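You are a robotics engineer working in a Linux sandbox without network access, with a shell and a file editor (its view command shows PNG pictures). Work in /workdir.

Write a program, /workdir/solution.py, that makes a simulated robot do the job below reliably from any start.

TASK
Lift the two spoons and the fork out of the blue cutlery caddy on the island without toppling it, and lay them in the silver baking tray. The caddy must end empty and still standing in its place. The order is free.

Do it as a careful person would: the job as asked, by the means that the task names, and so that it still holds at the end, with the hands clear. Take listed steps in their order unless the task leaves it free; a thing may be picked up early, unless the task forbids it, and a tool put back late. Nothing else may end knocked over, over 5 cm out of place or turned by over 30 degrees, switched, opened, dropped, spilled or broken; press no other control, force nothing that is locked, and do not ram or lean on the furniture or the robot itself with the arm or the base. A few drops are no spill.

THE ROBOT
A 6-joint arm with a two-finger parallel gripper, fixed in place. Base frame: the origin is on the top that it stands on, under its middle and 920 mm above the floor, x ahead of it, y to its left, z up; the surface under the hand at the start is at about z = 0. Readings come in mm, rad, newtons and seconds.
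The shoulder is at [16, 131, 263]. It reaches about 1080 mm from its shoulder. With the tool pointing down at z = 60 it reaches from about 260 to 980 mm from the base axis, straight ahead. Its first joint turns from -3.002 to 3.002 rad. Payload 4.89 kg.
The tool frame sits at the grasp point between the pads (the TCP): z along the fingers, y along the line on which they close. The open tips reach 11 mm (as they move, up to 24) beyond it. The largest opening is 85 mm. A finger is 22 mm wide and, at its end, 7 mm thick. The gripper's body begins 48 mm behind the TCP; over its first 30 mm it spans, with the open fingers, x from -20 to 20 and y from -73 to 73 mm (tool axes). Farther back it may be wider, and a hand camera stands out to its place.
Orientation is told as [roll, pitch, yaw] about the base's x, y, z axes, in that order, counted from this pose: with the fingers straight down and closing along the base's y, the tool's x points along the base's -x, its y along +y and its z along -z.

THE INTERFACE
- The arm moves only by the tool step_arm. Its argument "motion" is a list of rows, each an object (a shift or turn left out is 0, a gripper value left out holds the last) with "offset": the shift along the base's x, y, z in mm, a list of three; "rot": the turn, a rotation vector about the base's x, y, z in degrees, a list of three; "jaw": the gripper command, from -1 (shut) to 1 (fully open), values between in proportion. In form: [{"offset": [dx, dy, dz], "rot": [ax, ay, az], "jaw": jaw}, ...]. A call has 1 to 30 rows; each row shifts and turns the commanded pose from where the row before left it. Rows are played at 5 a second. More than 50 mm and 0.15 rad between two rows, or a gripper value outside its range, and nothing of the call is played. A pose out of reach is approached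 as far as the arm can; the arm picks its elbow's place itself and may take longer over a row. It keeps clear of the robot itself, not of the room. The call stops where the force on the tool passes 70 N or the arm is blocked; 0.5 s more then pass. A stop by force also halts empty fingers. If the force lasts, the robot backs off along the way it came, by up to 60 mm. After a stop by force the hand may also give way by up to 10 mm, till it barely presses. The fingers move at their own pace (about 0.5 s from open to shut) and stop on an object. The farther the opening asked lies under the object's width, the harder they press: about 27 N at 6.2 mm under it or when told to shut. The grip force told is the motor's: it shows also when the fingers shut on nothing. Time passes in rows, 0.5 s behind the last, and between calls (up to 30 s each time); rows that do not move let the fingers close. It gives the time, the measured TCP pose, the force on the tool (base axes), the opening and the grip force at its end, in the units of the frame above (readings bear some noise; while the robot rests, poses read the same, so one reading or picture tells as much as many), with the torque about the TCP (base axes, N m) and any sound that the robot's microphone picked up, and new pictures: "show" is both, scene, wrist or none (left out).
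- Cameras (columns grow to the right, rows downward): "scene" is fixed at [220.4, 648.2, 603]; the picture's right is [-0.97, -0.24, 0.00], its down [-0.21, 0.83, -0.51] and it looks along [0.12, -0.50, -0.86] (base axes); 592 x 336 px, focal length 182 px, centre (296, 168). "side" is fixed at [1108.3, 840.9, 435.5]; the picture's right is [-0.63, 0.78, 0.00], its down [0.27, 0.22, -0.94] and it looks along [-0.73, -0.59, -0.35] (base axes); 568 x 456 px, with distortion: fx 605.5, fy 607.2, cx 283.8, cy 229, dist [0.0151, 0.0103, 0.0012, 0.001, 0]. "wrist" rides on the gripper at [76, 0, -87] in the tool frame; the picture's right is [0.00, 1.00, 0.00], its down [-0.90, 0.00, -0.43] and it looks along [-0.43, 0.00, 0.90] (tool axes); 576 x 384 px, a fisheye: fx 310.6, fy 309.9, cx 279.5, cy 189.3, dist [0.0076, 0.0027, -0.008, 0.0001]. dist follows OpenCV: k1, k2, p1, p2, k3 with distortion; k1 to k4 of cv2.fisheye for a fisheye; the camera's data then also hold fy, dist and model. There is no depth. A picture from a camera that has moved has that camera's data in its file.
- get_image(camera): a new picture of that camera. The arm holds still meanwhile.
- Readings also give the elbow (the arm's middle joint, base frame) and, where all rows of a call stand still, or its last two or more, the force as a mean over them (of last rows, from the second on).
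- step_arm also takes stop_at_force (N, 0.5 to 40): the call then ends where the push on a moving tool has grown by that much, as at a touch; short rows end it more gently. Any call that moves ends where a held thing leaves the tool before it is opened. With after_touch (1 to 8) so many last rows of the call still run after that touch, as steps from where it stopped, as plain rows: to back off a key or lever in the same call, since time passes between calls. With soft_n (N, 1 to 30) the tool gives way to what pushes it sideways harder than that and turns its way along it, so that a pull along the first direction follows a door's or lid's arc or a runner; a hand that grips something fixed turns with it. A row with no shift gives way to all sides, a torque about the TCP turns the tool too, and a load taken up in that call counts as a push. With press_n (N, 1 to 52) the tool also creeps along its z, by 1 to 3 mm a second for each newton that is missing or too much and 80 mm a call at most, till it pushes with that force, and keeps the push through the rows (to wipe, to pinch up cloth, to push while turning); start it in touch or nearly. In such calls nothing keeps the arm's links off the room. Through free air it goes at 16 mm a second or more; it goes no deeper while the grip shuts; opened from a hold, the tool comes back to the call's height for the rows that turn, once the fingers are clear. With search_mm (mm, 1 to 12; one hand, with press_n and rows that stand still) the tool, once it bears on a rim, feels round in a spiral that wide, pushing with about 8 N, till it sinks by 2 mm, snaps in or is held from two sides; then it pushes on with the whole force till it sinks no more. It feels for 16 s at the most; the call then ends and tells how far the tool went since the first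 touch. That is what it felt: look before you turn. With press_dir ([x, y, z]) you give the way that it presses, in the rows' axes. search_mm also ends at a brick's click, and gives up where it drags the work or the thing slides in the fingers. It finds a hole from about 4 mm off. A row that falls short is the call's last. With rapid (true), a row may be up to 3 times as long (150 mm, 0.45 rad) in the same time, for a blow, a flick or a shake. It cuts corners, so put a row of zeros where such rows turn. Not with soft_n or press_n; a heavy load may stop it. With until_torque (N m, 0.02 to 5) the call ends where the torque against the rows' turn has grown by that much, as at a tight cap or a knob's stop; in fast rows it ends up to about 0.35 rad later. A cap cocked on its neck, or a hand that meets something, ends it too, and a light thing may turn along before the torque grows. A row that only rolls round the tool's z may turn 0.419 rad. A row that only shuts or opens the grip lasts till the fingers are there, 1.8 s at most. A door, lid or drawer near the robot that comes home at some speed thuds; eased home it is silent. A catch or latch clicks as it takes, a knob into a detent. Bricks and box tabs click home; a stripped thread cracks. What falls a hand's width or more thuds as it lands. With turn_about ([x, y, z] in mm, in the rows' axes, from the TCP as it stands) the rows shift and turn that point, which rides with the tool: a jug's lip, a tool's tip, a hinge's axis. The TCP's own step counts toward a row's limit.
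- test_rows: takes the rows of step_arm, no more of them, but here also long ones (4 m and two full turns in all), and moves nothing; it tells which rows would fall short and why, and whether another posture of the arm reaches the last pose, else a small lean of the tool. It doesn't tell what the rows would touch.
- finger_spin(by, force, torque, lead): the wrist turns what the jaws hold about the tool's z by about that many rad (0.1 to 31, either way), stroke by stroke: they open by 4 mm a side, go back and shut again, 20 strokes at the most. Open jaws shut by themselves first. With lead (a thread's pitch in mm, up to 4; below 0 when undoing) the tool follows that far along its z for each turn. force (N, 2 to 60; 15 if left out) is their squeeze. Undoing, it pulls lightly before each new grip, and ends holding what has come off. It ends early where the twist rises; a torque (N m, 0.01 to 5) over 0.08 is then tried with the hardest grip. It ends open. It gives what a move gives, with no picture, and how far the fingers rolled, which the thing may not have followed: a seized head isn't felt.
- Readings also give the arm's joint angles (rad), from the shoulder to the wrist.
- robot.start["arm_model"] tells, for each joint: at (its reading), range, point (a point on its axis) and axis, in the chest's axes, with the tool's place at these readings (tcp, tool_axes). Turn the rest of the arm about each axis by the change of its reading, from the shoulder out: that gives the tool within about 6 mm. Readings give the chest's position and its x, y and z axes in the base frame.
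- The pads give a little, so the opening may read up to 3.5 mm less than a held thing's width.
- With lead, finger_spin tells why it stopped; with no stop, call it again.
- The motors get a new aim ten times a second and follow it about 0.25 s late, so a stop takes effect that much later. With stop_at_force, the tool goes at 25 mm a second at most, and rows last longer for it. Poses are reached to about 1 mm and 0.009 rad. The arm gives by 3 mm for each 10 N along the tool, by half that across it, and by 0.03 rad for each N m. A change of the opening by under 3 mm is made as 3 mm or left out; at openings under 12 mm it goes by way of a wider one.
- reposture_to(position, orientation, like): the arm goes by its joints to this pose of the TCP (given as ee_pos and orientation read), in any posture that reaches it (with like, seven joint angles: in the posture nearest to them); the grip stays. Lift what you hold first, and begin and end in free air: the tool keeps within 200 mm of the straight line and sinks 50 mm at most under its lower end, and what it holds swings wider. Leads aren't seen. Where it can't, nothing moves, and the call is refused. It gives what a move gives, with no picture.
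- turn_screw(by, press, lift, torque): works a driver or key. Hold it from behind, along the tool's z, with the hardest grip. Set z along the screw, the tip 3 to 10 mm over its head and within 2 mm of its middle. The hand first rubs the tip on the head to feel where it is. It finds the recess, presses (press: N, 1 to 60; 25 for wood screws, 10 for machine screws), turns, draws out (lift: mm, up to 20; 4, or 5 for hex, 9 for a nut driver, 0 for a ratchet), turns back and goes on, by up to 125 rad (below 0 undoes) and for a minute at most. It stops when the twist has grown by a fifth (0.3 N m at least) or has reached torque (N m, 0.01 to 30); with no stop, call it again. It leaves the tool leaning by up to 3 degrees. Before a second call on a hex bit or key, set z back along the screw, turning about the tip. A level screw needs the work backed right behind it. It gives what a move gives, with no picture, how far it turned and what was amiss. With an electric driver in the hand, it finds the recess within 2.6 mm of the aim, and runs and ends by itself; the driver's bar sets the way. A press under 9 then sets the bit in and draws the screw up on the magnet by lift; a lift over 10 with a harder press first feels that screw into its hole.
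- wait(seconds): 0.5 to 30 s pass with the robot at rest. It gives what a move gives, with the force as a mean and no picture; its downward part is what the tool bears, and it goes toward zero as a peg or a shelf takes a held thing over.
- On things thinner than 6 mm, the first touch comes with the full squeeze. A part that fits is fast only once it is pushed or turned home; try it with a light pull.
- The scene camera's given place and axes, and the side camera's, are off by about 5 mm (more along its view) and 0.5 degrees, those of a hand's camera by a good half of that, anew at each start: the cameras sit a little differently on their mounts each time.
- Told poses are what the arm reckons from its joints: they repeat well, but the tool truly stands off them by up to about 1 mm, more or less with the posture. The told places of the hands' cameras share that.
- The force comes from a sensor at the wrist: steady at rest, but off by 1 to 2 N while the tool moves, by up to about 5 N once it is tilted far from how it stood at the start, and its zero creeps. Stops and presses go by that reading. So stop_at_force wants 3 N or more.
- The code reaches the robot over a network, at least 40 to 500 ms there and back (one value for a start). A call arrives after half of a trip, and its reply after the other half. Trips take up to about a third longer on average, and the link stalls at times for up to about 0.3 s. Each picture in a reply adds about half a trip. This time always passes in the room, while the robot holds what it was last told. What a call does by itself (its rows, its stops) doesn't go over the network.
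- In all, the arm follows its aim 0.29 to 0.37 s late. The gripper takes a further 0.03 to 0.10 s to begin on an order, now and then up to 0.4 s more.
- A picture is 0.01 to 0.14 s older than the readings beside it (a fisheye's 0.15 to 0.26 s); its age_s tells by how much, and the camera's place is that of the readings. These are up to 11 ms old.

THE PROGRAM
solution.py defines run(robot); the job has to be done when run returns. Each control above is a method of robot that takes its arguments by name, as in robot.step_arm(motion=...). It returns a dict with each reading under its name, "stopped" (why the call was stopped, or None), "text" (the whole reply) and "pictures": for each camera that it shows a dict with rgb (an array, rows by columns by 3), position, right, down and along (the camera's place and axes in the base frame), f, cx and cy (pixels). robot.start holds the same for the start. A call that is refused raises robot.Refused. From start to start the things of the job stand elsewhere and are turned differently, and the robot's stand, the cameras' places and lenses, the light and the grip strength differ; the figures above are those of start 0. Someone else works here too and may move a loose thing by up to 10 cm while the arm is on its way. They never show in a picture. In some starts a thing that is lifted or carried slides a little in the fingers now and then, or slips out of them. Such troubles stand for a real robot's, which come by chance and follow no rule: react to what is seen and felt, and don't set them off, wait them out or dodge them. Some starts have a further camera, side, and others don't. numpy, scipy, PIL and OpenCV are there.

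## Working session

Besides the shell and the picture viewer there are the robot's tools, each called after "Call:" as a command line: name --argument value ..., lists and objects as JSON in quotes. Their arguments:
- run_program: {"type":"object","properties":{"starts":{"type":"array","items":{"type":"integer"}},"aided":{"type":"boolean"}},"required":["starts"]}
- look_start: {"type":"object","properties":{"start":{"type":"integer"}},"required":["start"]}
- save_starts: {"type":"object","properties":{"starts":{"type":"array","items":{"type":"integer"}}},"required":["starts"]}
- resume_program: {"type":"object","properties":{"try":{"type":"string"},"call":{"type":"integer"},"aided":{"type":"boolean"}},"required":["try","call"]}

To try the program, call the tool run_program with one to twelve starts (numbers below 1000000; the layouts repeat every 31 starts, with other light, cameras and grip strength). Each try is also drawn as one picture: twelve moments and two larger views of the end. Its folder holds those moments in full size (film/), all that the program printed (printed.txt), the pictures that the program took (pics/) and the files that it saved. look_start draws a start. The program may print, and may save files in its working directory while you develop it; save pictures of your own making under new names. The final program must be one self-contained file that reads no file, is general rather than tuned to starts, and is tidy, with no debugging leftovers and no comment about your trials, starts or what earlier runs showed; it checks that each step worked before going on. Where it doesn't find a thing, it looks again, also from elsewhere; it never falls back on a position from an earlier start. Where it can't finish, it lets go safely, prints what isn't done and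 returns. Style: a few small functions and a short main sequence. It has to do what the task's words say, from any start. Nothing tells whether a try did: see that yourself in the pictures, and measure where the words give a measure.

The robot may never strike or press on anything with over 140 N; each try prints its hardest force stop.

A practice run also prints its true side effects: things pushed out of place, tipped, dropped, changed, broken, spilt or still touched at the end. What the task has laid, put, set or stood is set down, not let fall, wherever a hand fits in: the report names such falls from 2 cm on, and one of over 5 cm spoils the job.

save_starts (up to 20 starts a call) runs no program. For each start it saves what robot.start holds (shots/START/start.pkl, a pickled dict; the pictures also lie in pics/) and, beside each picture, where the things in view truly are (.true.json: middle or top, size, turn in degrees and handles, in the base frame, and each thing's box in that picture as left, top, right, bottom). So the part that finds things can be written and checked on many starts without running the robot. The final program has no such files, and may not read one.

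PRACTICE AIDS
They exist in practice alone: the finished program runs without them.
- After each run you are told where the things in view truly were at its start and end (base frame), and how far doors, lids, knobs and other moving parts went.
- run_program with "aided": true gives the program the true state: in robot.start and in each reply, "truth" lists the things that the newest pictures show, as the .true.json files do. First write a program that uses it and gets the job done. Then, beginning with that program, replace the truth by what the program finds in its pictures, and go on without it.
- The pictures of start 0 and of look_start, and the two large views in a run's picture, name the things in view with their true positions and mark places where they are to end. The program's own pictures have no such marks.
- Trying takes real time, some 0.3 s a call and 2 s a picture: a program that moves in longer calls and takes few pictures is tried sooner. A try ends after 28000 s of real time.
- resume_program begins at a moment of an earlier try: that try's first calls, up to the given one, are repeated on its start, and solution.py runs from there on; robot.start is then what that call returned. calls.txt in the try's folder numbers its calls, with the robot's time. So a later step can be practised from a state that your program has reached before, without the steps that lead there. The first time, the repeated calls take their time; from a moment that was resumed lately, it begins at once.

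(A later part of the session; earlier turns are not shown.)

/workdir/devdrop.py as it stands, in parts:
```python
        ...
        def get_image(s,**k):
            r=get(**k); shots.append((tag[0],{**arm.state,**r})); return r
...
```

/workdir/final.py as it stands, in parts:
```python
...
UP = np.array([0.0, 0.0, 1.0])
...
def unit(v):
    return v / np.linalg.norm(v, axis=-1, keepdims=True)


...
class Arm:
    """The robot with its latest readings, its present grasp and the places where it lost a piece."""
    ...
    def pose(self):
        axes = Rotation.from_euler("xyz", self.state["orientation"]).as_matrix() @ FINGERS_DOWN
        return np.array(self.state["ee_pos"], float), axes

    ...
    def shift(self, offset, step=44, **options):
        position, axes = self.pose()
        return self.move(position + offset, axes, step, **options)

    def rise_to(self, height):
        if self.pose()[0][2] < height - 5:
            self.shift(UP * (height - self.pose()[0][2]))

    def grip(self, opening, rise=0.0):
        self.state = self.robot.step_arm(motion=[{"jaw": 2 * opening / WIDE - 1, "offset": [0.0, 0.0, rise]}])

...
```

View /workdir/v/ends15.png

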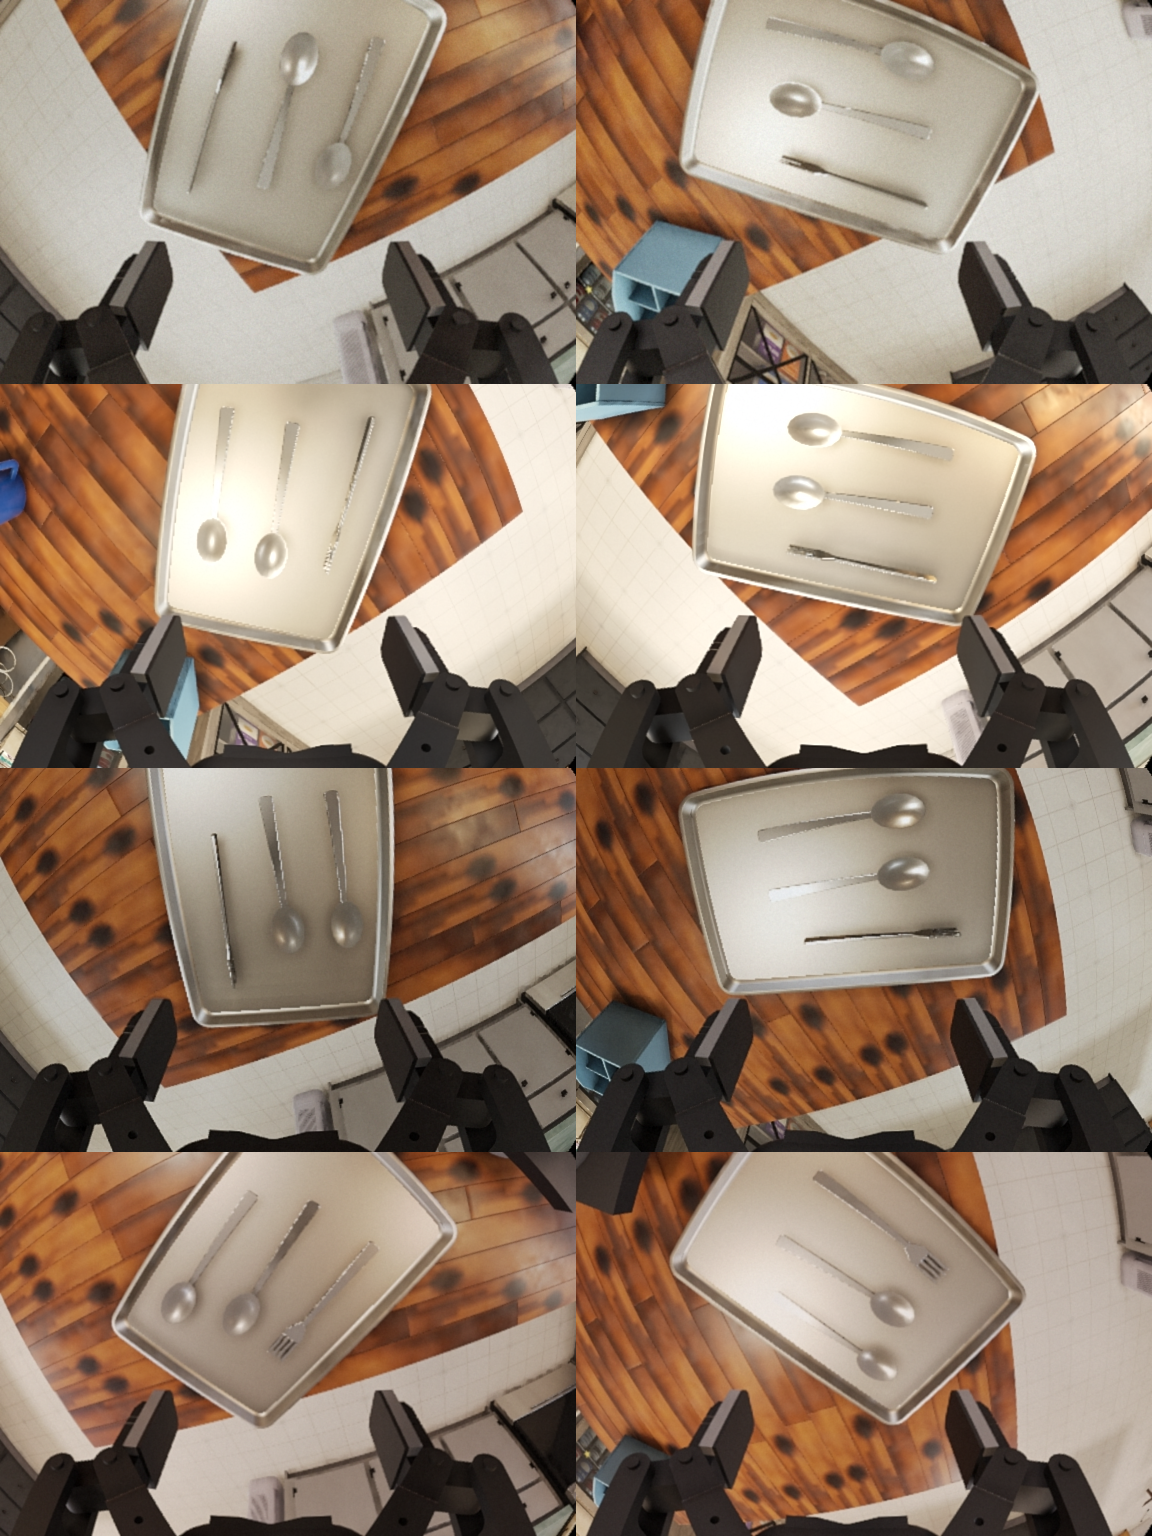

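View /workdir/runs/015_start67/film.png

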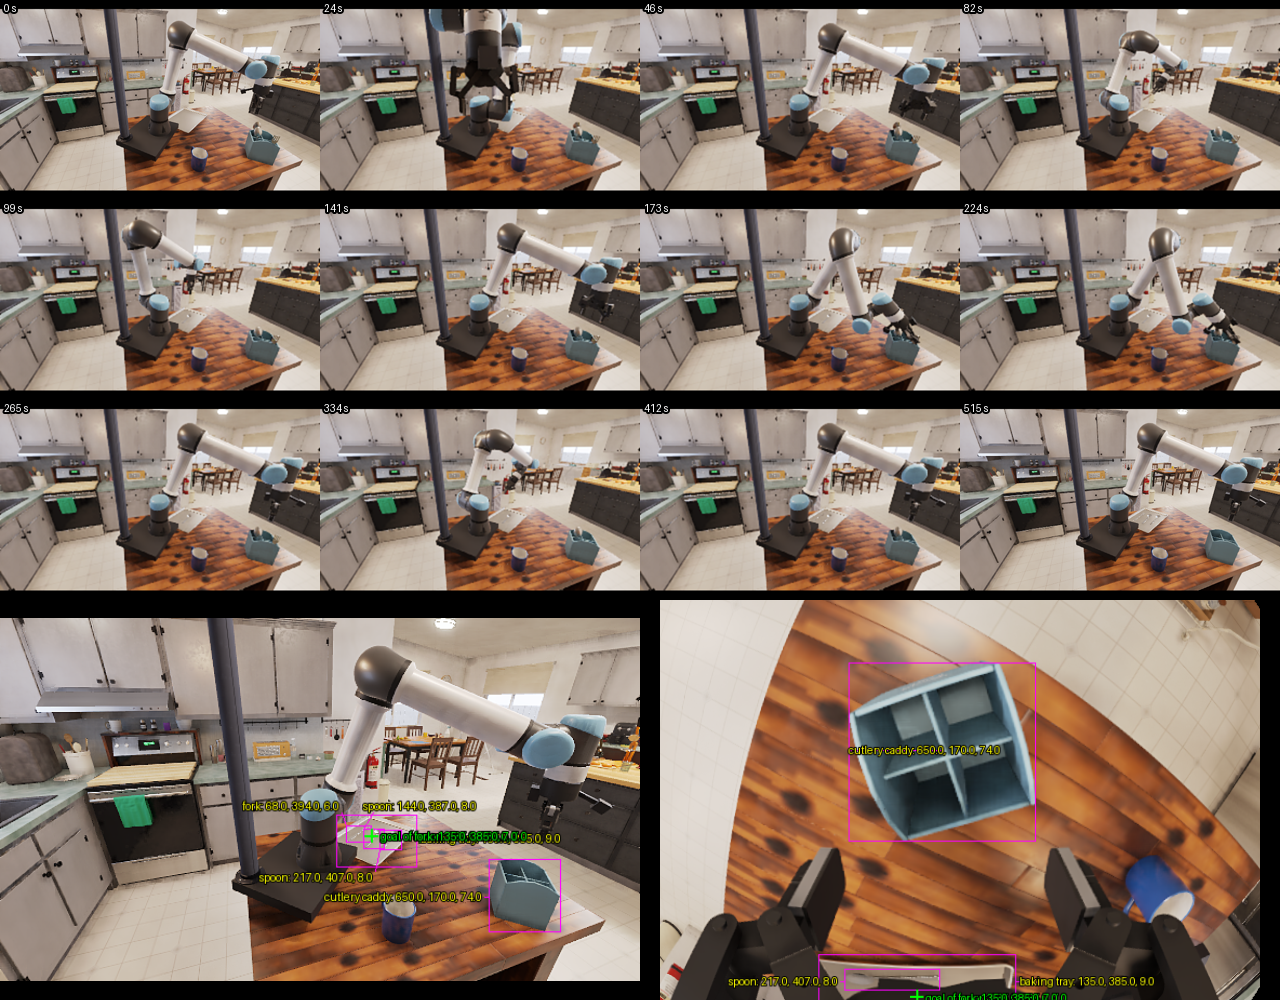

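```bash
cd /workdir && sed -n 92,118p runs/015_start62/calls.txt; echo; sed -n 92,118p runs/015_start64/calls.txt; echo; sed -n 90,180p runs/015_start67/calls.txt | tr '\n' ';'; ls runs/015_start62/pics | tr '\n' ' '; cat runs/015_start62/pics/*_wrist.json | head -30
```

```text
92 172.7 s get_image
93 176.6 s step_arm
94 177.8 s step_arm
95 180.2 s step_arm
96 180.4 s test_rows
97 183.6 s step_arm
98 184.6 s step_arm
99 184.7 s get_image
100 186.9 s step_arm
101 189.7 s step_arm
102 191.3 s step_arm
103 193.3 s step_arm
104 194.8 s step_arm
105 196.2 s step_arm
106 199.6 s step_arm
107 200.6 s step_arm
108 200.8 s get_image
109 204.1 s step_arm
110 205.2 s step_arm
111 205.3 s get_image
112 208.7 s step_arm
113 209.7 s step_arm
114 209.8 s get_image
115 213.1 s step_arm
116 214.1 s step_arm
117 214.2 s get_image
118 237.8 s step_arm

92 161.0 s get_image
93 164.8 s step_arm
94 165.8 s step_arm
95 168.1 s step_arm
96 168.3 s test_rows
97 172.7 s step_arm
98 173.7 s step_arm
99 173.7 s get_image
100 175.8 s step_arm
101 178.6 s step_arm
102 180.0 s step_arm
103 181.6 s step_arm
104 183.1 s step_arm
105 184.3 s step_arm
106 187.4 s step_arm
107 188.3 s step_arm
108 188.3 s get_image
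109 191.4 s step_arm
110 192.3 s step_arm
111 192.3 s get_image
112 195.4 s step_arm
113 196.3 s step_arm
114 196.3 s get_image
115 199.4 s step_arm
116 200.3 s step_arm
117 200.3 s get_image
118 224.4 s step_arm

90 167.7 s step_arm;91 168.7 s step_arm;92 168.8 s get_image;93 172.8 s step_arm;94 173.9 s step_arm;95 175.4 s step_arm;96 177.0 s step_arm;97 181.5 s step_arm;98 182.5 s step_arm;99 182.6 s get_image;100 185.1 s step_arm;101 186.0 s step_arm;102 186.2 s get_image;103 188.7 s step_arm;104 189.6 s step_arm;105 189.8 s get_image;106 192.2 s step_arm;107 193.2 s step_arm;108 193.3 s get_image;109 195.8 s step_arm;110 196.8 s step_arm;111 196.9 s get_image;112 199.4 s step_arm;113 200.3 s step_arm;114 200.5 s get_image;115 212.1 s test_rows;116 214.0 s step_arm;117 219.2 s step_arm;118 220.1 s step_arm;119 220.3 s get_image;120 224.2 s step_arm;121 225.4 s step_arm;122 227.0 s step_arm;123 228.4 s step_arm;124 233.1 s step_arm;125 234.1 s step_arm;126 234.2 s get_image;127 236.7 s step_arm;128 237.6 s step_arm;129 237.8 s get_image;130 240.2 s step_arm;131 241.2 s step_arm;132 241.3 s get_image;133 243.8 s step_arm;134 244.8 s step_arm;135 244.9 s get_image;136 247.4 s step_arm;137 248.3 s step_arm;138 248.4 s get_image;139 250.9 s step_arm;140 251.8 s step_arm;141 252.0 s get_image;142 264.7 s test_rows;143 266.0 s step_arm;144 271.2 s step_arm;145 272.1 s step_arm;146 272.3 s get_image;147 276.2 s step_arm;148 277.3 s step_arm;149 279.0 s step_arm;150 280.4 s step_arm;151 285.1 s step_arm;152 286.1 s step_arm;153 286.2 s get_image;154 288.7 s step_arm;155 289.6 s step_arm;156 289.8 s get_image;157 292.3 s step_arm;158 293.2 s step_arm;159 293.4 s get_image;160 295.8 s step_arm;161 296.8 s step_arm;162 296.9 s get_image;163 299.4 s step_arm;164 300.3 s step_arm;165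 300.5 s get_image;166 302.9 s step_arm;167 303.9 s step_arm;168 304.1 s get_image;169 315.2 s test_rows;170 316.6 s step_arm;171 321.5 s step_arm;172 322.5 s step_arm;173 322.6 s get_image;174 326.5 s step_arm;175 327.7 s step_arm;176 330.1 s step_arm;177 330.3 s test_rows;178 334.4 s step_arm;179 335.4 s step_arm;180 335.5 s get_image;000_scene.json 000_scene.png 000_side.json 000_side.png 000_wrist.json 000_wrist.png 004_wrist.json 004_wrist.png 008_wrist.json 008_wrist.png 012_wrist.json 012_wrist.png 015_wrist.json 015_wrist.png 019_wrist.json 019_wrist.png 022_wrist.json 022_wrist.png 028_wrist.json 028_wrist.png 031_wrist.json 031_wrist.png 035_wrist.json 035_wrist.png 038_wrist.json 038_wrist.png 042_wrist.json 042_wrist.png 045_wrist.json 045_wrist.png 052_wrist.json 052_wrist.png 061_wrist.json 061_wrist.png 073_wrist.json 073_wrist.png 077_wrist.json 077_wrist.png 080_wrist.json 080_wrist.png 084_wrist.json 084_wrist.png 089_wrist.json 089_wrist.png 093_wrist.json 093_wrist.png 096_wrist.json 096_wrist.png 100_wrist.json 100_wrist.png 103_wrist.json 103_wrist.png 106_wrist.json 106_wrist.png 112_wrist.json 112_wrist.png 120_wrist.json 120_wrist.png 131_wrist.json 131_wrist.png 134_wrist.json 134_wrist.png 137_wrist.json 137_wrist.png 141_wrist.json 141_wrist.png 146_wrist.json 146_wrist.png 149_wrist.json 149_wrist.png 152_wrist.json 152_wrist.png 156_wrist.json 156_wrist.png 159_wrist.json 159_wrist.png 162_wrist.json 162_wrist.png 168_wrist.json 168_wrist.png 176_wrist.json 176_wrist.png 186_wrist.json 186_wrist.png 189_wrist.json 189_wrist.png 192_wrist.json 192_wrist.png 196_wrist.json 196_wrist.png 201_wrist.json 201_wrist.png 204_wrist.json 204_wrist.png 207_wrist.json 207_wrist.png 210_wrist.json 210_wrist.png 214_wrist.json 214_wrist.png 217_wrist.json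 217_wrist.png {"position": [53.4, 571.1, 388.6], "right": [-0.0004, 1.0, 0.0019], "down": [0.9031, -0.0005, 0.4294], "along": [0.4294, 0.0019, -0.9031], "f": 310.6, "cx": 279.5, "cy": 189.3, "fy": 309.9, "dist": [0.0076, 0.0027, -0.008, 0.0001], "model": "fisheye", "age_s": 0.229}{"position": [259.6, 370.6, 585.2], "right": [-0.8174, 0.5762, 0.0009], "down": [0.5702, 0.8087, 0.1446], "along": [0.0826, 0.1187, -0.9895], "f": 310.6, "cx": 279.5, "cy": 189.3, "fy": 309.9, "dist": [0.0076, 0.0027, -0.008, 0.0001], "model": "fisheye", "age_s": 0.225}{"position": [231.6, 331.6, 545.3], "right": [-0.8177, 0.5757, 0.0006], "down": [0.4439, 0.6299, 0.6373], "along": [0.3665, 0.5214, -0.7706], "f": 310.6, "cx": 279.5, "cy": 189.3, "fy": 309.9, "dist": [0.0076, 0.0027, -0.008, 0.0001], "model": "fisheye", "age_s": 0.216}{"position": [453.2, 0.0, 584.3], "right": [-0.0006, 1.0, -0.0028], "down": [0.9891, 0.001, 0.1478], "along": [0.1478, -0.0028, -0.989], "f": 310.6, "cx": 279.5, "cy": 189.3, "fy": 309.9, "dist": [0.0076, 0.0027, -0.008, 0.0001], "model": "fisheye", "age_s": 0.234}{"position": [404.5, -0.7, 545.3], "right": [-0.0012, 1.0, 0.0037], "down": [0.7686, -0.0014, 0.6398], "along": [0.6398, 0.0035, -0.7685], "f": 310.6, "cx": 279.5, "cy": 189.3, "fy": 309.9, "dist": [0.0076, 0.0027, -0.008, 0.0001], "model": "fisheye", "age_s": 0.232}{"position": [260.1, -371.5, 585.7], "right": [0.8206, 0.5715, -0.0012], "down": [0.5659, -0.8123, 0.1416], "along": [0.0799, -0.1168, -0.9899], "f": 310.6, "cx": 279.5, "cy": 189.3, "fy": 309.9, "dist": [0.0076, 0.0027, -0.008, 0.0001], "model": "fisheye", "age_s": 0.209}{"position": [231.9, -331.3, 544.5], "right": [0.8206, 0.5714, 0.0017], "down": [0.438, -0.6308, 0.6405], "along": [0.3671, -0.5248, -0.768], "f": 310.6, "cx": 279.5, "cy": 189.3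, "fy": 309.9, "dist": [0.0076, 0.0027, -0.008, 0.0001], "model": "fisheye", "age_s": 0.227}{"position": [722.0, 365.1, 357.0], "right": [0.8096, -0.5868, -0.0028], "down": [-0.5292, -0.7323, 0.4285], "along": [-0.2536, -0.3455, -0.9035], "f": 310.6, "cx": 279.5, "cy": 189.3, "fy": 309.9, "dist": [0.0076, 0.0027, -0.008, 0.0001], "model": "fisheye", "age_s": 0.215}{"position": [646.7, 372.0, 356.6], "right": [0.9151, 0.4032, -0.0008], "down": [0.3647, -0.8267, 0.4284], "along": [0.172, -0.3924, -0.9036], "f": 310.6, "cx": 279.5, "cy": 189.3, "fy": 309.9, "dist": [0.0076, 0.0027, -0.008, 0.0001], "model": "fisheye", "age_s": 0.205}{"position": [601.5, 310.5, 356.3], "right": [0.1025, 0.9947, 0.0002], "down": [0.8985, -0.0927, 0.4292], "along": [0.4269, -0.0438, -0.9032], "f": 310.6, "cx": 279.5, "cy": 189.3, "fy": 309.9, "dist": [0.0076, 0.0027, -0.008, 0.0001], "model": "fisheye", "age_s": 0.214}{"position": [632.8, 242.0, 356.2], "right": [-0.8103, 0.586, 0.0008], "down": [0.5293, 0.7313, 0.4301], "along": [0.2514, 0.3489, -0.9028], "f": 310.6, "cx": 279.5, "cy": 189.3, "fy": 309.9, "dist": [0.0076, 0.0027, -0.008, 0.0001], "model": "fisheye", "age_s": 0.224}{"position": [708.4, 233.5, 356.8], "right": [-0.9125, -0.409, 0.0001], "down": [-0.3691, 0.8237, 0.4304], "along": [-0.176, 0.3927, -0.9027], "f": 310.6, "cx": 279.5, "cy": 189.3, "fy": 309.9, "dist": [0.0076, 0.0027, -0.008, 0.0001], "model": "fisheye", "age_s": 0.234}{"position": [754.3, 294.5, 355.3], "right": [-0.1064, -0.9943, -0.0016], "down": [-0.8942, 0.095, 0.4374], "along": [-0.4348, 0.0481, -0.8993], "f": 310.6, "cx": 279.5, "cy": 189.3, "fy": 309.9, "dist": [0.0076, 0.0027, -0.008, 0.0001], "model": "fisheye", "age_s": 0.227}{"position": [524.1, 358.1, 252.9], "right": [-0.0299, 0.9985, -0.045], "down":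 [0.3323, 0.0524, 0.9418], "along": [0.9428, 0.0131, -0.3333], "f": 310.6, "cx": 279.5, "cy": 189.3, "fy": 309.9, "dist": [0.0076, 0.0027, -0.008, 0.0001], "model": "fisheye", "age_s": 0.23}{"position": [424.8, 411.2, 357.5], "right": [0.1116, 0.9328, 0.3428], "down": [0.9774, -0.0407, -0.2074], "along": [-0.1795, 0.3582, -0.9162], "f": 310.6, "cx": 279.5, "cy": 189.3, "fy": 309.9, "dist": [0.0076, 0.0027, -0.008, 0.0001], "model": "fisheye", "age_s": 0.236}{"position": [351.8, 541.8, 356.5], "right": [0.9923, 0.1236, 0.0021], "down": [0.1107, -0.8965, 0.4291], "along": [0.0549, -0.4256, -0.9033], "f": 310.6, "cx": 279.5, "cy": 189.3, "fy": 309.9, "dist": [0.0076, 0.0027, -0.008, 0.0001], "model": "fisheye", "age_s": 0.233}{"position": [285.6, 457.0, 355.8], "right": [-0.1257, 0.992, -0.0066], "down": [0.8944, 0.1163, 0.4319], "along": [0.4292, 0.0483, -0.902], "f": 310.6, "cx": 279.5, "cy": 189.3, "fy": 309.9, "dist": [0.0076, 0.0027, -0.008, 0.0001], "model": "fisheye", "age_s": 0.218}{"position": [371.4, 390.7, 355.9], "right": [-0.9927, -0.1212, 0.0047], "down": [-0.1074, 0.8963, 0.4301], "along": [-0.0564, 0.4265, -0.9027], "f": 310.6, "cx": 279.5, "cy": 189.3, "fy": 309.9, "dist": [0.0076, 0.0027, -0.008, 0.0001], "model": "fisheye", "age_s": 0.223}{"position": [437.3, 475.8, 356.2], "right": [0.1234, -0.9924, -0.0009], "down": [-0.8955, -0.1117, 0.4306], "along": [-0.4274, -0.0524, -0.9025], "f": 310.6, "cx": 279.5, "cy": 189.3, "fy": 309.9, "dist": [0.0076, 0.0027, -0.008, 0.0001], "model": "fisheye", "age_s": 0.219}{"position": [754.9, 298.2, 355.8], "right": [-0.0976, -0.9952, -0.0019], "down": [-0.896, 0.087, 0.4353], "along": [-0.4331, 0.0441, -0.9003], "f": 310.6, "cx": 279.5, "cy": 189.3, "fy": 309.9, "dist": [0.0076, 0.0027, -0.008, 0.0001], "model": "fisheye",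 "age_s": 0.234}{"position": [709.1, 237.0, 356.9], "right": [-0.9133, -0.4072, -0.0011], "down": [-0.3678, 0.8239, 0.4312], "along": [-0.1747, 0.3942, -0.9023], "f": 310.6, "cx": 279.5, "cy": 189.3, "fy": 309.9, "dist": [0.0076, 0.0027, -0.008, 0.0001], "model": "fisheye", "age_s": 0.217}{"position": [634.1, 243.6, 357.0], "right": [-0.8145, 0.5802, 0.0035], "down": [0.5258, 0.7354, 0.4273], "along": [0.2453, 0.3499, -0.9041], "f": 310.6, "cx": 279.5, "cy": 189.3, "fy": 309.9, "dist": [0.0076, 0.0027, -0.008, 0.0001], "model": "fisheye", "age_s": 0.213}{"position": [602.0, 313.6, 356.7], "right": [0.1073, 0.9943, 0.0029], "down": [0.8993, -0.0983, 0.4261], "along": [0.4239, -0.0431, -0.9047], "f": 310.6, "cx": 279.5, "cy": 189.3, "fy": 309.9, "dist": [0.0076, 0.0027, -0.008, 0.0001], "model": "fisheye", "age_s": 0.22}{"position": [646.6, 375.4, 356.5], "right": [0.9116, 0.411, -0.0051], "down": [0.373, -0.822, 0.4304], "along": [0.1727, -0.3942, -0.9026], "f": 310.6, "cx": 279.5, "cy": 189.3, "fy": 309.9, "dist": [0.0076, 0.0027, -0.008, 0.0001], "model": "fisheye", "age_s": 0.213}{"position": [722.3, 368.0, 356.3], "right": [0.8128, -0.5826, -0.0023], "down": [-0.5247, -0.7338, 0.4316], "along": [-0.2531, -0.3496, -0.9021], "f": 310.6, "cx": 279.5, "cy": 189.3, "fy": 309.9, "dist": [0.0076, 0.0027, -0.008, 0.0001], "model": "fisheye", "age_s": 0.232}{"position": [586.5, 236.6, 252.6], "right": [-0.0346, 0.9904, 0.1337], "down": [0.3399, -0.1141, 0.9335], "along": [0.9399, 0.0778, -0.3327], "f": 310.6, "cx": 279.5, "cy": 189.3, "fy": 309.9, "dist": [0.0076, 0.0027, -0.008, 0.0001], "model": "fisheye", "age_s": 0.227}{"position": [400.0, 485.7, 357.4], "right": [0.1111, 0.932, 0.345], "down": [0.9791, -0.043, -0.199], "along": [-0.1708, 0.3599, -0.9173], "f": 310.6, "cx":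 279.5, "cy": 189.3, "fy": 309.9, "dist": [0.0076, 0.0027, -0.008, 0.0001], "model": "fisheye", "age_s": 0.23}{"position": [349.7, 543.4, 355.9], "right": [0.9913, 0.1314, -0.0057], "down": [0.1212, -0.8956, 0.4282], "along": [0.0511, -0.4252, -0.9037], "f": 310.6, "cx": 279.5, "cy": 189.3, "fy": 309.9, "dist": [0.0076, 0.0027, -0.008, 0.0001], "model": "fisheye", "age_s": 0.236}{"position": [283.7, 458.1, 355.9], "right": [-0.1235, 0.9923, 0.0018], "down": [0.8974, 0.1109, 0.4272], "along": [0.4238, 0.0544, -0.9042], "f": 310.6, "cx": 279.5, "cy": 189.3, "fy": 309.9, "dist": [0.0076, 0.0027, -0.008, 0.0001], "model": "fisheye", "age_s": 0.208}{"position": [369.4, 391.8, 355.6], "right": [-0.9917, -0.1286, 0.0036], "down": [-0.1143, 0.8936, 0.4341], "along": [-0.059, 0.4301, -0.9008], "f": 310.6, "cx": 279.5, "cy": 189.3, "fy": 309.9, "dist": [0.0076, 0.0027, -0.008, 0.0001], "model": "fisheye", "age_s": 0.23}{"position": [436.8, 476.7, 355.6], "right": [0.1271, -0.9919, -0.0023], "down": [-0.893, -0.1155, 0.435], "along": [-0.4318, -0.0533, -0.9004], "f": 310.6, "cx": 279.5, "cy": 189.3, "fy": 309.9, "dist": [0.0076, 0.0027, -0.008, 0.0001], "model": "fisheye", "age_s": 0.219}{"position": [753.1, 300.3, 357.0], "right": [-0.0947, -0.9955, 0.0007], "down": [-0.8981, 0.0858, 0.4312], "along": [-0.4294, 0.0402, -0.9022], "f": 310.6, "cx": 279.5, "cy": 189.3, "fy": 309.9, "dist": [0.0076, 0.0027, -0.008, 0.0001], "model": "fisheye", "age_s": 0.235}{"position": [709.1, 237.0, 356.5], "right": [-0.9142, -0.4053, -0.0003], "down": [-0.3665, 0.8264, 0.4274], "along": [-0.1729, 0.3908, -0.9041], "f": 310.6, "cx": 279.5, "cy": 189.3, "fy": 309.9, "dist": [0.0076, 0.0027, -0.008, 0.0001], "model": "fisheye", "age_s": 0.208}{"position": [633.9, 244.8, 356.3], "right": [-0.8129, 0.5825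, -0.0003], "down": [0.5265, 0.7351, 0.4272], "along": [0.2491, 0.3471, -0.9041], "f": 310.6, "cx": 279.5, "cy": 189.3, "fy": 309.9, "dist": [0.0076, 0.0027, -0.008, 0.0001], "model": "fisheye", "age_s": 0.218}{"position": [601.7, 314.4, 355.7], "right": [0.098, 0.9952, -0.004], "down": [0.8972, -0.0865, 0.4331], "along": [0.4306, -0.046, -0.9013], "f": 310.6, "cx": 279.5, "cy": 189.3, "fy": 309.9, "dist": [0.0076, 0.0027, -0.008, 0.0001], "model": "fisheye", "age_s": 0.234}{"position": [646.3, 376.2, 355.8], "right": [0.9117, 0.4107, 0.0037], "down": [0.3696, -0.8241, 0.4292], "along": [0.1793, -0.3899, -0.9032], "f": 310.6, "cx": 279.5, "cy": 189.3, "fy": 309.9, "dist": [0.0076, 0.0027, -0.008, 0.0001], "model": "fisheye", "age_s": 0.23}{"position": [722.2, 367.8, 355.9], "right": [0.8094, -0.5873, 0.0017], "down": [-0.5312, -0.7307, 0.4289], "along": [-0.2507, -0.3481, -0.9033], "f": 310.6, "cx": 279.5, "cy": 189.3, "fy": 309.9, "dist": [0.0076, 0.0027, -0.008, 0.0001], "model": "fisheye", "age_s": 0.23}{"position": [524.7, 345.5, 234.5], "right": [-0.037, 0.921, -0.388], "down": [0.3113, 0.3795, 0.8712], "along": [0.9496, -0.0885, -0.3007], "f": 310.6, "cx": 279.5, "cy": 189.3, "fy": 309.9, "dist": [0.0076, 0.0027, -0.008, 0.0001], "model": "fisheye", "age_s": 0.206}{"position": [413.1, 337.7, 357.8], "right": [0.1114, 0.9312, 0.3472], "down": [0.9788, -0.0423, -0.2006], "along": [-0.1721, 0.3621, -0.9161], "f": 310.6, "cx": 279.5, "cy": 189.3, "fy": 309.9, "dist": [0.0076, 0.0027, -0.008, 0.0001], "model": "fisheye", "age_s": 0.236}{"position": [349.9, 543.6, 356.0], "right": [0.9909, 0.1345, -0.0039], "down": [0.1233, -0.8958, 0.4271], "along": [0.0539, -0.4237, -0.9042], "f": 310.6, "cx": 279.5, "cy": 189.3, "fy": 309.9, "dist": [0.0076, 0.0027, -0.008, 0.0001], "model":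 "fisheye", "age_s": 0.203}{"position": [284.0, 458.6, 355.3], "right": [-0.1228, 0.9924, 0.0018], "down": [0.8946, 0.1099, 0.4331], "along": [0.4296, 0.0547, -0.9014], "f": 310.6, "cx": 279.5, "cy": 189.3, "fy": 309.9, "dist": [0.0076, 0.0027, -0.008, 0.0001], "model": "fisheye", "age_s": 0.212}{"position": [369.5, 392.1, 356.9], "right": [-0.9924, -0.1236, 0.0014], "down": [-0.1108, 0.8936, 0.4351], "along": [-0.055, 0.4316, -0.9004], "f": 310.6, "cx": 279.5, "cy": 189.3, "fy": 309.9, "dist": [0.0076, 0.0027, -0.008, 0.0001], "model": "fisheye", "age_s": 0.23}{"position": [435.0, 477.9, 357.3], "right": [0.1299, -0.9915, -0.0049], "down": [-0.8958, -0.1194, 0.428], "along": [-0.425, -0.0511, -0.9038], "f": 310.6, "cx": 279.5, "cy": 189.3, "fy": 309.9, "dist": [0.0076, 0.0027, -0.008, 0.0001], "model": "fisheye", "age_s": 0.205}{"position": [755.2, 299.1, 356.5], "right": [-0.0942, -0.9955, 0.0024], "down": [-0.8973, 0.086, 0.433], "along": [-0.4312, 0.0386, -0.9014], "f": 310.6, "cx": 279.5, "cy": 189.3, "fy": 309.9, "dist": [0.0076, 0.0027, -0.008, 0.0001], "model": "fisheye", "age_s": 0.233}{"position": [709.5, 237.1, 357.0], "right": [-0.9121, -0.4099, 0.0023], "down": [-0.3694, 0.8245, 0.4287], "along": [-0.1777, 0.3902, -0.9034], "f": 310.6, "cx": 279.5, "cy": 189.3, "fy": 309.9, "dist": [0.0076, 0.0027, -0.008, 0.0001], "model": "fisheye", "age_s": 0.226}{"position": [633.2, 244.7, 356.7], "right": [-0.812, 0.5837, -0.0031], "down": [0.5265, 0.7346, 0.4281], "along": [0.2522, 0.3459, -0.9037], "f": 310.6, "cx": 279.5, "cy": 189.3, "fy": 309.9, "dist": [0.0076, 0.0027, -0.008, 0.0001], "model": "fisheye", "age_s": 0.212}{"position": [601.7, 314.1, 356.0], "right": [0.0992, 0.9951, -0.0015], "down": [0.8973, -0.0888, 0.4325], "along": [0.4302, -0.0443, -0.9016], "f":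 310.6, "cx": 279.5, "cy": 189.3, "fy": 309.9, "dist": [0.0076, 0.0027, -0.008, 0.0001], "model": "fisheye", "age_s": 0.222}{"position": [646.0, 375.9, 356.1], "right": [0.9115, 0.4113, 0.003], "down": [0.3698, -0.8227, 0.4318], "along": [0.1801, -0.3925, -0.9019], "f": 310.6, "cx": 279.5, "cy": 189.3, "fy": 309.9, "dist": [0.0076, 0.0027, -0.008, 0.0001], "model": "fisheye", "age_s": 0.218}{"position": [722.3, 368.3, 356.2], "right": [0.8108, -0.5854, 0.0017], "down": [-0.5299, -0.7326, 0.4273], "along": [-0.2489, -0.3473, -0.9041], "f": 310.6, "cx": 279.5, "cy": 189.3, "fy": 309.9, "dist": [0.0076, 0.0027, -0.008, 0.0001], "model": "fisheye", "age_s": 0.234}
```

```bash
cd /workdir && cat > devlook.py <<'E'


def run(robot):
    s = robot.start
    print({k: s[k] for k in ("ee_pos", "width", "finger_force", "force", "stopped") if k in s})
    r = robot.step_arm(motion=[{}], show="wrist")
    print(r["width"], r["finger_force"], r.get("truth"))
    arm = Arm(robot); arm.state = r
    arm.shift(UP * 20, 10)
    r = robot.get_image(camera="wrist")
    print(arm.state["width"], r.get("truth"))
E
cat final.py devlook.py > solution.py
```

```text
(no output)
```

Call:
resume_program --try "015_start67" --call 94 --aided true

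```text
start 67: the program ran to its end; ended at 177 s after 3 calls; force stops 0; side effects: fork is still touched; picture: runs/016_start67/film.png
truly, at the start (base frame, mm): spoon middle [619.0, 216.0, 101.0], turned 93.0 degrees; baking tray middle [132.0, 385.0, 9.0], turned -103.0 degrees; spoon middle [622.0, 154.0, 93.0], turned 93.0 degrees; fork middle [681.0, 123.0, 100.0], turned -88.0 degrees; cutlery caddy middle [650.0, 169.0, 74.0], turned -177.0 degrees; mug middle [329.0, -69.0, 49.0], turned 135.0 degrees
truly, at the end (base frame, mm): spoon middle [143.0, 387.0, 8.0], turned 83.0 degrees; baking tray middle [134.0, 385.0, 9.0], turned -104.0 degrees; spoon middle [622.0, 155.0, 93.0], turned 93.0 degrees; fork middle [681.0, 127.0, 102.0], turned -87.0 degrees; cutlery caddy middle [650.0, 170.0, 74.0], turned -177.0 degrees; mug middle [329.0, -69.0, 49.0], turned 135.0 degrees
{'ee_pos': [673.7, 114.5, 175.9], 'width': 2.9, 'finger_force': 39.8, 'force': [1.3, 0.5, 1.4], 'stopped': None}
2.9 40.0 [{'name': 'spoon', 'centre': [143.0, 387.0, 8.0], 'size': [191.0, 40.0, 8.0], 'yaw': 83.0, 'tilt': 0, 'foot_top_z': [4.0, 12.0]}, {'name': 'baking tray', 'centre': [134.0, 385.0, 9.0], 'size': [390.0, 270.0, 18.0], 'yaw': -104.0, 'tilt': 0, 'foot_top_z': [0.0, 18.0]}, {'name': 'spoon', 'centre': [622.0, 155.0, 93.0], 'size': [191.0, 40.0, 8.0], 'yaw': 93.0, 'tilt': 113, 'foot_top_z': [4.0, 182.0]}, {'name': 'fork', 'centre': [680.0, 125.0, 101.0], 'size': [190.0, 25.0, 4.0], 'yaw': -89.0, 'tilt': 83, 'foot_top_z': [6.0, 195.0]}, {'name': 'cutlery caddy', 'centre': [650.0, 170.0, 74.0], 'size': [120.0, 120.0, 148.0], 'yaw': -177.0, 'tilt': 0, 'foot_top_z': [0.0, 148.0]}, {'name': 'mug', 'centre': [329.0, -69.0, 49.0], 'size': [119.0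, 80.0, 97.0], 'yaw': 135.0, 'tilt': 0, 'foot_top_z': [0.0, 97.0], 'handles': [[292.0, -32.0, 55.0]]}]
2.9 [{'name': 'spoon', 'centre': [143.0, 387.0, 8.0], 'size': [191.0, 40.0, 8.0], 'yaw': 83.0, 'tilt': 0, 'foot_top_z': [4.0, 12.0]}, {'name': 'baking tray', 'centre': [134.0, 385.0, 9.0], 'size': [390.0, 270.0, 18.0], 'yaw': -104.0, 'tilt': 0, 'foot_top_z': [0.0, 18.0]}, {'name': 'spoon', 'centre': [622.0, 155.0, 93.0], 'size': [191.0, 40.0, 8.0], 'yaw': 93.0, 'tilt': 113, 'foot_top_z': [4.0, 182.0]}, {'name': 'fork', 'centre': [681.0, 127.0, 102.0], 'size': [190.0, 25.0, 4.0], 'yaw': -87.0, 'tilt': 83, 'foot_top_z': [8.0, 197.0]}, {'name': 'cutlery caddy', 'centre': [650.0, 170.0, 74.0], 'size': [120.0, 120.0, 148.0], 'yaw': -177.0, 'tilt': 0, 'foot_top_z': [0.0, 148.0]}, {'name': 'mug', 'centre': [329.0, -69.0, 49.0], 'size': [119.0, 80.0, 97.0], 'yaw': 135.0, 'tilt': 0, 'foot_top_z': [0.0, 97.0], 'handles': [[292.0, -32.0, 55.0]]}]
```

```bash
cd /workdir && cat > devlook.py <<'E'


def fork(r):
    return [(t["centre"], t["yaw"], t["tilt"]) for t in r.get("truth", []) if t["name"] == "fork"]


def run(robot):
    for k in range(5):
        r = robot.step_arm(motion=[{"offset": [0, 0, 8]}], show="wrist")
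        print(r["ee_pos"], r["width"], r["finger_force"], r["force"], r["stopped"], fork(r))
E
cat final.py devlook.py > solution.py
```

```text
(no output)
```

Call:
resume_program --try "015_start67" --call 94 --aided true

```text
start 67: the program ran to its end; ended at 179 s after 5 calls; force stops 0; side effects: fork is still touched; picture: runs/017_start67/film.png
truly, at the start (base frame, mm): spoon middle [619.0, 216.0, 101.0], turned 93.0 degrees; baking tray middle [132.0, 385.0, 9.0], turned -103.0 degrees; spoon middle [622.0, 154.0, 93.0], turned 93.0 degrees; fork middle [681.0, 123.0, 100.0], turned -88.0 degrees; cutlery caddy middle [650.0, 169.0, 74.0], turned -177.0 degrees; mug middle [329.0, -69.0, 49.0], turned 135.0 degrees
truly, at the end (base frame, mm): spoon middle [143.0, 387.0, 8.0], turned 83.0 degrees; baking tray middle [134.0, 385.0, 9.0], turned -104.0 degrees; spoon middle [622.0, 155.0, 93.0], turned 93.0 degrees; fork middle [680.0, 124.0, 141.0], turned -89.0 degrees; cutlery caddy middle [650.0, 170.0, 74.0], turned -177.0 degrees; mug middle [329.0, -69.0, 49.0], turned 135.0 degrees
[673.7, 114.5, 184.0] 2.9 39.8 [1.1, 0.0, 0.3] None [([680.0, 124.0, 109.0], -89.0, 83)]
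[673.9, 114.6, 191.9] 2.9 39.3 [1.0, 0.7, 0.1] None [([680.0, 124.0, 116.0], -89.0, 83)]
[673.8, 114.6, 200.0] 2.9 39.8 [0.5, 0.0, 0.3] None [([680.0, 124.0, 125.0], -89.0, 83)]
[673.7, 114.5, 208.1] 2.9 39.9 [0.7, -0.5, -0.3] None [([680.0, 124.0, 133.0], -89.0, 83)]
[673.7, 114.4, 216.2] 2.9 39.9 [1.6, 0.7, 0.6] None [([680.0, 124.0, 141.0], -89.0, 83)]
```

```bash
cd /workdir && cat > devlook.py <<'E'


def fork(r):
    return [(t["centre"], t["yaw"], t["tilt"]) for t in r.get("truth", []) if t["name"] == "fork"]


def run(robot):
    arm = Arm(robot)
    def tell(tag):
        r = robot.get_image(camera="wrist")
        print(tag, arm.state["ee_pos"], arm.state["width"], arm.state["force"], fork(r))
    tell("touch")
    axes = arm.pose()[1]
    arm.grip(26, rise=3.0); tell("open")
    for k in range(6):
        arm.shift(5 * unit(UP - 1.3 * axes[2, 1] * axes[:, 1]), 15); tell("leave")
E
cat final.py devlook.py > solution.py
```

```text
(no output)
```

Call:
resume_program --try "015_start62" --call 101 --aided true

```text
start 62: the program ran to its end; ended at 199 s after 15 calls; force stops 0; side effects: none; picture: runs/018_start62/film.png
truly, at the start (base frame, mm): spoon middle [646.0, 352.0, 101.0], turned 93.0 degrees; baking tray middle [360.0, 466.0, 9.0], turned -6.0 degrees; spoon middle [650.0, 291.0, 93.0], turned 93.0 degrees; fork middle [708.0, 260.0, 100.0], turned -88.0 degrees; cutlery caddy middle [677.0, 305.0, 74.0], turned -177.0 degrees
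truly, at the end (base frame, mm): spoon middle [363.0, 466.0, 8.0], turned -2.0 degrees; baking tray middle [360.0, 466.0, 9.0], turned -6.0 degrees; spoon middle [650.0, 291.0, 93.0], turned 93.0 degrees; fork middle [340.0, 539.0, 6.0], turned -4.0 degrees; cutlery caddy middle [677.0, 306.0, 74.0], turned -177.0 degrees
truly, parts that move: island top near drawer slides from 0 (shut) to 390 (open) mm: 0 at the start, 0 to 0 on the way, 0 at the end
touch [411.5, 523.8, 30.4] 2.7 [0.4, 2.0, 2.5] [([339.0, 537.0, 18.0], -9.0, 70)]
open [411.7, 524.0, 33.3] 26.1 [0.7, 2.8, 3.4] [([339.0, 535.0, 13.0], -8.0, 48)]
leave [410.6, 521.9, 37.2] 26.1 [0.7, 1.9, 1.4] [([340.0, 539.0, 6.0], -4.0, 0)]
leave [410.1, 519.1, 41.9] 26.1 [0.9, 1.9, 1.5] [([340.0, 539.0, 6.0], -4.0, 0)]
leave [410.5, 517.0, 46.2] 26.1 [0.7, 1.7, 1.3] [([340.0, 539.0, 6.0], -4.0, 0)]
leave [410.4, 514.7, 51.2] 26.1 [0.7, 1.5, 1.3] [([340.0, 539.0, 6.0], -4.0, 0)]
leave [409.3, 512.8, 55.1] 26.1 [0.5, 1.8, 1.4] [([340.0, 539.0, 6.0], -4.0, 0)]
leave [409.6, 510.6, 60.3] 26.1 [0.7, 1.5, 1.5] [([340.0, 539.0, 6.0], -4.0, 0)]
```

```bash
cd /workdir && sed -n 96,108p runs/015_start58/calls.txt; cat > devlook.py <<'E'


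def fork(r):
    return [(t["centre"], t["yaw"], t["tilt"]) for t in r.get("truth", []) if t["name"] == "fork"]


def run(robot):
    arm = Arm(robot)
    def tell(tag):
        r = robot.get_image(camera="wrist")
        print(tag, arm.state["ee_pos"], arm.state["width"], arm.state["force"], fork(r))
    axes = arm.pose()[1]
    arm.grip(26, rise=3.0)
    if WIDER:
        tell("open"); arm.grip(48, rise=4.0); tell("wider")
    arm.shift(60 * unit(UP - 1.3 * axes[2, 1] * axes[:, 1]), 15); tell("left")
E
(cat final.py devlook.py; echo "WIDER = False") > solution.py
```

```text
96 172.1 s step_arm
97 174.5 s step_arm
98 174.7 s test_rows
99 174.9 s test_rows
100 178.5 s step_arm
101 179.6 s step_arm
102 179.7 s get_image
103 181.9 s step_arm
104 184.8 s step_arm
105 185.8 s step_arm
106 187.6 s step_arm
107 189.2 s step_arm
108 190.6 s step_arm
```

Call:
resume_program --try "015_start62" --call 101 --aided true

```text
start 62: the program ran to its end; ended at 193 s after 3 calls; force stops 0; side effects: none; picture: runs/019_start62/film.png
truly, at the start (base frame, mm): spoon middle [646.0, 352.0, 101.0], turned 93.0 degrees; baking tray middle [360.0, 466.0, 9.0], turned -6.0 degrees; spoon middle [650.0, 291.0, 93.0], turned 93.0 degrees; fork middle [708.0, 260.0, 100.0], turned -88.0 degrees; cutlery caddy middle [677.0, 305.0, 74.0], turned -177.0 degrees
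truly, at the end (base frame, mm): spoon middle [363.0, 466.0, 8.0], turned -2.0 degrees; baking tray middle [360.0, 466.0, 9.0], turned -6.0 degrees; spoon middle [650.0, 291.0, 93.0], turned 93.0 degrees; fork middle [340.0, 543.0, 15.0], turned -7.0 degrees; cutlery caddy middle [677.0, 306.0, 74.0], turned -177.0 degrees; mug middle [357.0, 68.0, 49.0], turned 135.0 degrees
left [408.0, 497.1, 87.1] 26.1 [0.8, 2.0, 1.5] [([340.0, 543.0, 15.0], -7.0, 90)]
```

```bash
cd /workdir && (cat final.py devlook.py; echo "WIDER = True") > solution.py
```

```text
(no output)
```

Call:
resume_program --try "015_start62" --call 101 --aided true

```text
start 62: the program ran to its end; ended at 195 s after 6 calls; force stops 0; side effects: none; picture: runs/020_start62/film.png
truly, at the start (base frame, mm): spoon middle [646.0, 352.0, 101.0], turned 93.0 degrees; baking tray middle [360.0, 466.0, 9.0], turned -6.0 degrees; spoon middle [650.0, 291.0, 93.0], turned 93.0 degrees; fork middle [708.0, 260.0, 100.0], turned -88.0 degrees; cutlery caddy middle [677.0, 305.0, 74.0], turned -177.0 degrees
truly, at the end (base frame, mm): spoon middle [363.0, 466.0, 8.0], turned -2.0 degrees; baking tray middle [360.0, 466.0, 9.0], turned -6.0 degrees; spoon middle [650.0, 291.0, 93.0], turned 93.0 degrees; fork middle [340.0, 543.0, 15.0], turned -7.0 degrees; cutlery caddy middle [677.0, 306.0, 74.0], turned -177.0 degrees; mug middle [357.0, 68.0, 49.0], turned 135.0 degrees
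open [411.9, 524.1, 33.3] 26.1 [0.9, 2.6, 3.5] [([340.0, 543.0, 15.0], -7.0, 90)]
wider [411.4, 524.0, 37.1] 48.0 [0.6, 1.8, 1.4] [([340.0, 543.0, 15.0], -7.0, 90)]
left [408.9, 497.3, 91.1] 48.0 [0.6, 1.6, 1.3] [([340.0, 543.0, 15.0], -7.0, 90)]
```

Call:
resume_program --try "015_start64" --call 101 --aided true

```text
start 64: the program ran to its end; ended at 183 s after 6 calls; force stops 0; side effects: none; picture: runs/021_start64/film.png
truly, at the start (base frame, mm): spoon middle [567.0, 235.0, 101.0], turned 93.0 degrees; baking tray middle [231.0, 471.0, 9.0], turned -66.0 degrees; spoon middle [570.0, 173.0, 93.0], turned 93.0 degrees; fork middle [629.0, 142.0, 100.0], turned -88.0 degrees; cutlery caddy middle [598.0, 188.0, 74.0], turned -177.0 degrees
truly, at the end (base frame, mm): spoon middle [230.0, 466.0, 8.0], turned 119.0 degrees; baking tray middle [231.0, 471.0, 9.0], turned -66.0 degrees; spoon middle [570.0, 174.0, 93.0], turned 93.0 degrees; fork middle [278.0, 526.0, 15.0], turned 114.0 degrees; cutlery caddy middle [598.0, 188.0, 74.0], turned -177.0 degrees
open [258.7, 599.7, 33.0] 25.8 [-1.6, -2.9, 1.6] [([278.0, 526.0, 15.0], 114.0, 90)]
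wider [258.7, 599.6, 37.3] 47.9 [-0.8, -2.7, -0.4] [([278.0, 526.0, 15.0], 114.0, 90)]
left [284.5, 610.6, 90.9] 47.9 [-0.7, -2.6, -0.3] [([278.0, 526.0, 15.0], 114.0, 90)]
```

```bash
cd /workdir && cp final.py solution.py
```

```text
(no output)
```

```bash
cd /workdir && cat > devlook.py <<'E'


def things(r):
    return [(t["name"], t["centre"], t["yaw"], t["tilt"]) for t in r.get("truth", []) if t["centre"][2] < 40]


def run(robot):
    arm = Arm(robot)
    axes = arm.pose()[1]
    arm.grip(26, rise=3.0)
    arm.shift(30 * unit(UP - 3.3 * axes[2, 1] * axes[:, 1]), 8)
    print(arm.state["ee_pos"], arm.state["force"])
    arm.rise_to(150)
    print(things(robot.get_image(camera="wrist")))
E
cat final.py devlook.py > solution.py
```

```text
(no output)
```

Call:
resume_program --try "015_start62" --call 101 --aided true

```text
start 62: the program ran to its end; ended at 195 s after 4 calls; force stops 0; side effects: none; picture: runs/022_start62/film.png
truly, at the start (base frame, mm): spoon middle [646.0, 352.0, 101.0], turned 93.0 degrees; baking tray middle [360.0, 466.0, 9.0], turned -6.0 degrees; spoon middle [650.0, 291.0, 93.0], turned 93.0 degrees; fork middle [708.0, 260.0, 100.0], turned -88.0 degrees; cutlery caddy middle [677.0, 305.0, 74.0], turned -177.0 degrees
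truly, at the end (base frame, mm): spoon middle [363.0, 466.0, 8.0], turned -2.0 degrees; baking tray middle [360.0, 466.0, 9.0], turned -6.0 degrees; spoon middle [650.0, 291.0, 93.0], turned 93.0 degrees; fork middle [338.0, 530.0, 6.0], turned -8.0 degrees; cutlery caddy middle [677.0, 306.0, 74.0], turned -177.0 degrees
[408.1, 498.1, 48.1] [0.6, 1.9, 1.3]
[('spoon', [363.0, 466.0, 8.0], -2.0, 0), ('baking tray', [360.0, 466.0, 9.0], -6.0, 0), ('fork', [338.0, 530.0, 6.0], -8.0, 0)]
```

Call:
resume_program --try "015_start64" --call 101 --aided true

```text
start 64: the program ran to its end; ended at 183 s after 4 calls; force stops 0; side effects: none; picture: runs/023_start64/film.png
truly, at the start (base frame, mm): spoon middle [567.0, 235.0, 101.0], turned 93.0 degrees; baking tray middle [231.0, 471.0, 9.0], turned -66.0 degrees; spoon middle [570.0, 173.0, 93.0], turned 93.0 degrees; fork middle [629.0, 142.0, 100.0], turned -88.0 degrees; cutlery caddy middle [598.0, 188.0, 74.0], turned -177.0 degrees
truly, at the end (base frame, mm): spoon middle [230.0, 466.0, 8.0], turned 119.0 degrees; baking tray middle [231.0, 471.0, 9.0], turned -66.0 degrees; spoon middle [570.0, 174.0, 93.0], turned 93.0 degrees; fork middle [290.0, 531.0, 6.0], turned 112.0 degrees; cutlery caddy middle [598.0, 188.0, 74.0], turned -177.0 degrees
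[283.0, 610.3, 47.7] [-1.7, -2.4, -0.9]
[('spoon', [230.0, 466.0, 8.0], 119.0, 0), ('baking tray', [231.0, 471.0, 9.0], -66.0, 0), ('fork', [290.0, 531.0, 6.0], 112.0, 0)]
```

Call:
resume_program --try "015_start58" --call 104 --aided true

```text
start 58: the program crashed; ended at 189 s after 4 calls; force stops 0; side effects: none; picture: runs/024_start58/film.png
truly, at the start (base frame, mm): spoon middle [598.0, 471.0, 101.0], turned 93.0 degrees; baking tray middle [348.0, 615.0, 9.0], turned 86.0 degrees; spoon middle [602.0, 409.0, 93.0], turned 93.0 degrees; fork middle [660.0, 378.0, 100.0], turned -88.0 degrees; cutlery caddy middle [629.0, 424.0, 74.0], turned -177.0 degrees; mug middle [309.0, 186.0, 49.0], turned 135.0 degrees
truly, at the end (base frame, mm): spoon middle [344.0, 612.0, 8.0], turned -89.0 degrees; baking tray middle [348.0, 615.0, 9.0], turned 86.0 degrees; spoon middle [601.0, 410.0, 93.0], turned 93.0 degrees; fork middle [410.0, 643.0, 6.0], turned -96.0 degrees; cutlery caddy middle [629.0, 425.0, 74.0], turned -177.0 degrees; island top near drawer middle [270.0, 546.0, -130.0], slid to 0.0 (shut 0.0, open 390.0); mug middle [317.0, 161.0, 49.0], turned 133.0 degrees
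truly, parts that move: island top near drawer slides from 0 (shut) to 390 (open) mm: 0 at the start, 0 to 0 on the way, 0 at the end
[379.3, 571.2, 48.2] [1.0, 0.8, 0.0]
Traceback (most recent call last):
  File "solution.py", line 754, in run
    print(things(robot.get_image(camera="wrist")))
          ~~~~~~^^^^^^^^^^^^^^^^^^^^^^^^^^^^^^^^^
  File "solution.py", line 744, in things
    return [(t["name"], t["centre"], t["yaw"], t["tilt"]) for t in r.get("truth", []) if t["centre"][2] < 40]
                                     ~^^^^^^^
KeyError: 'yaw'
```

```bash
cd /workdir && cp final.py solution.py
```

```text
(no output)
```

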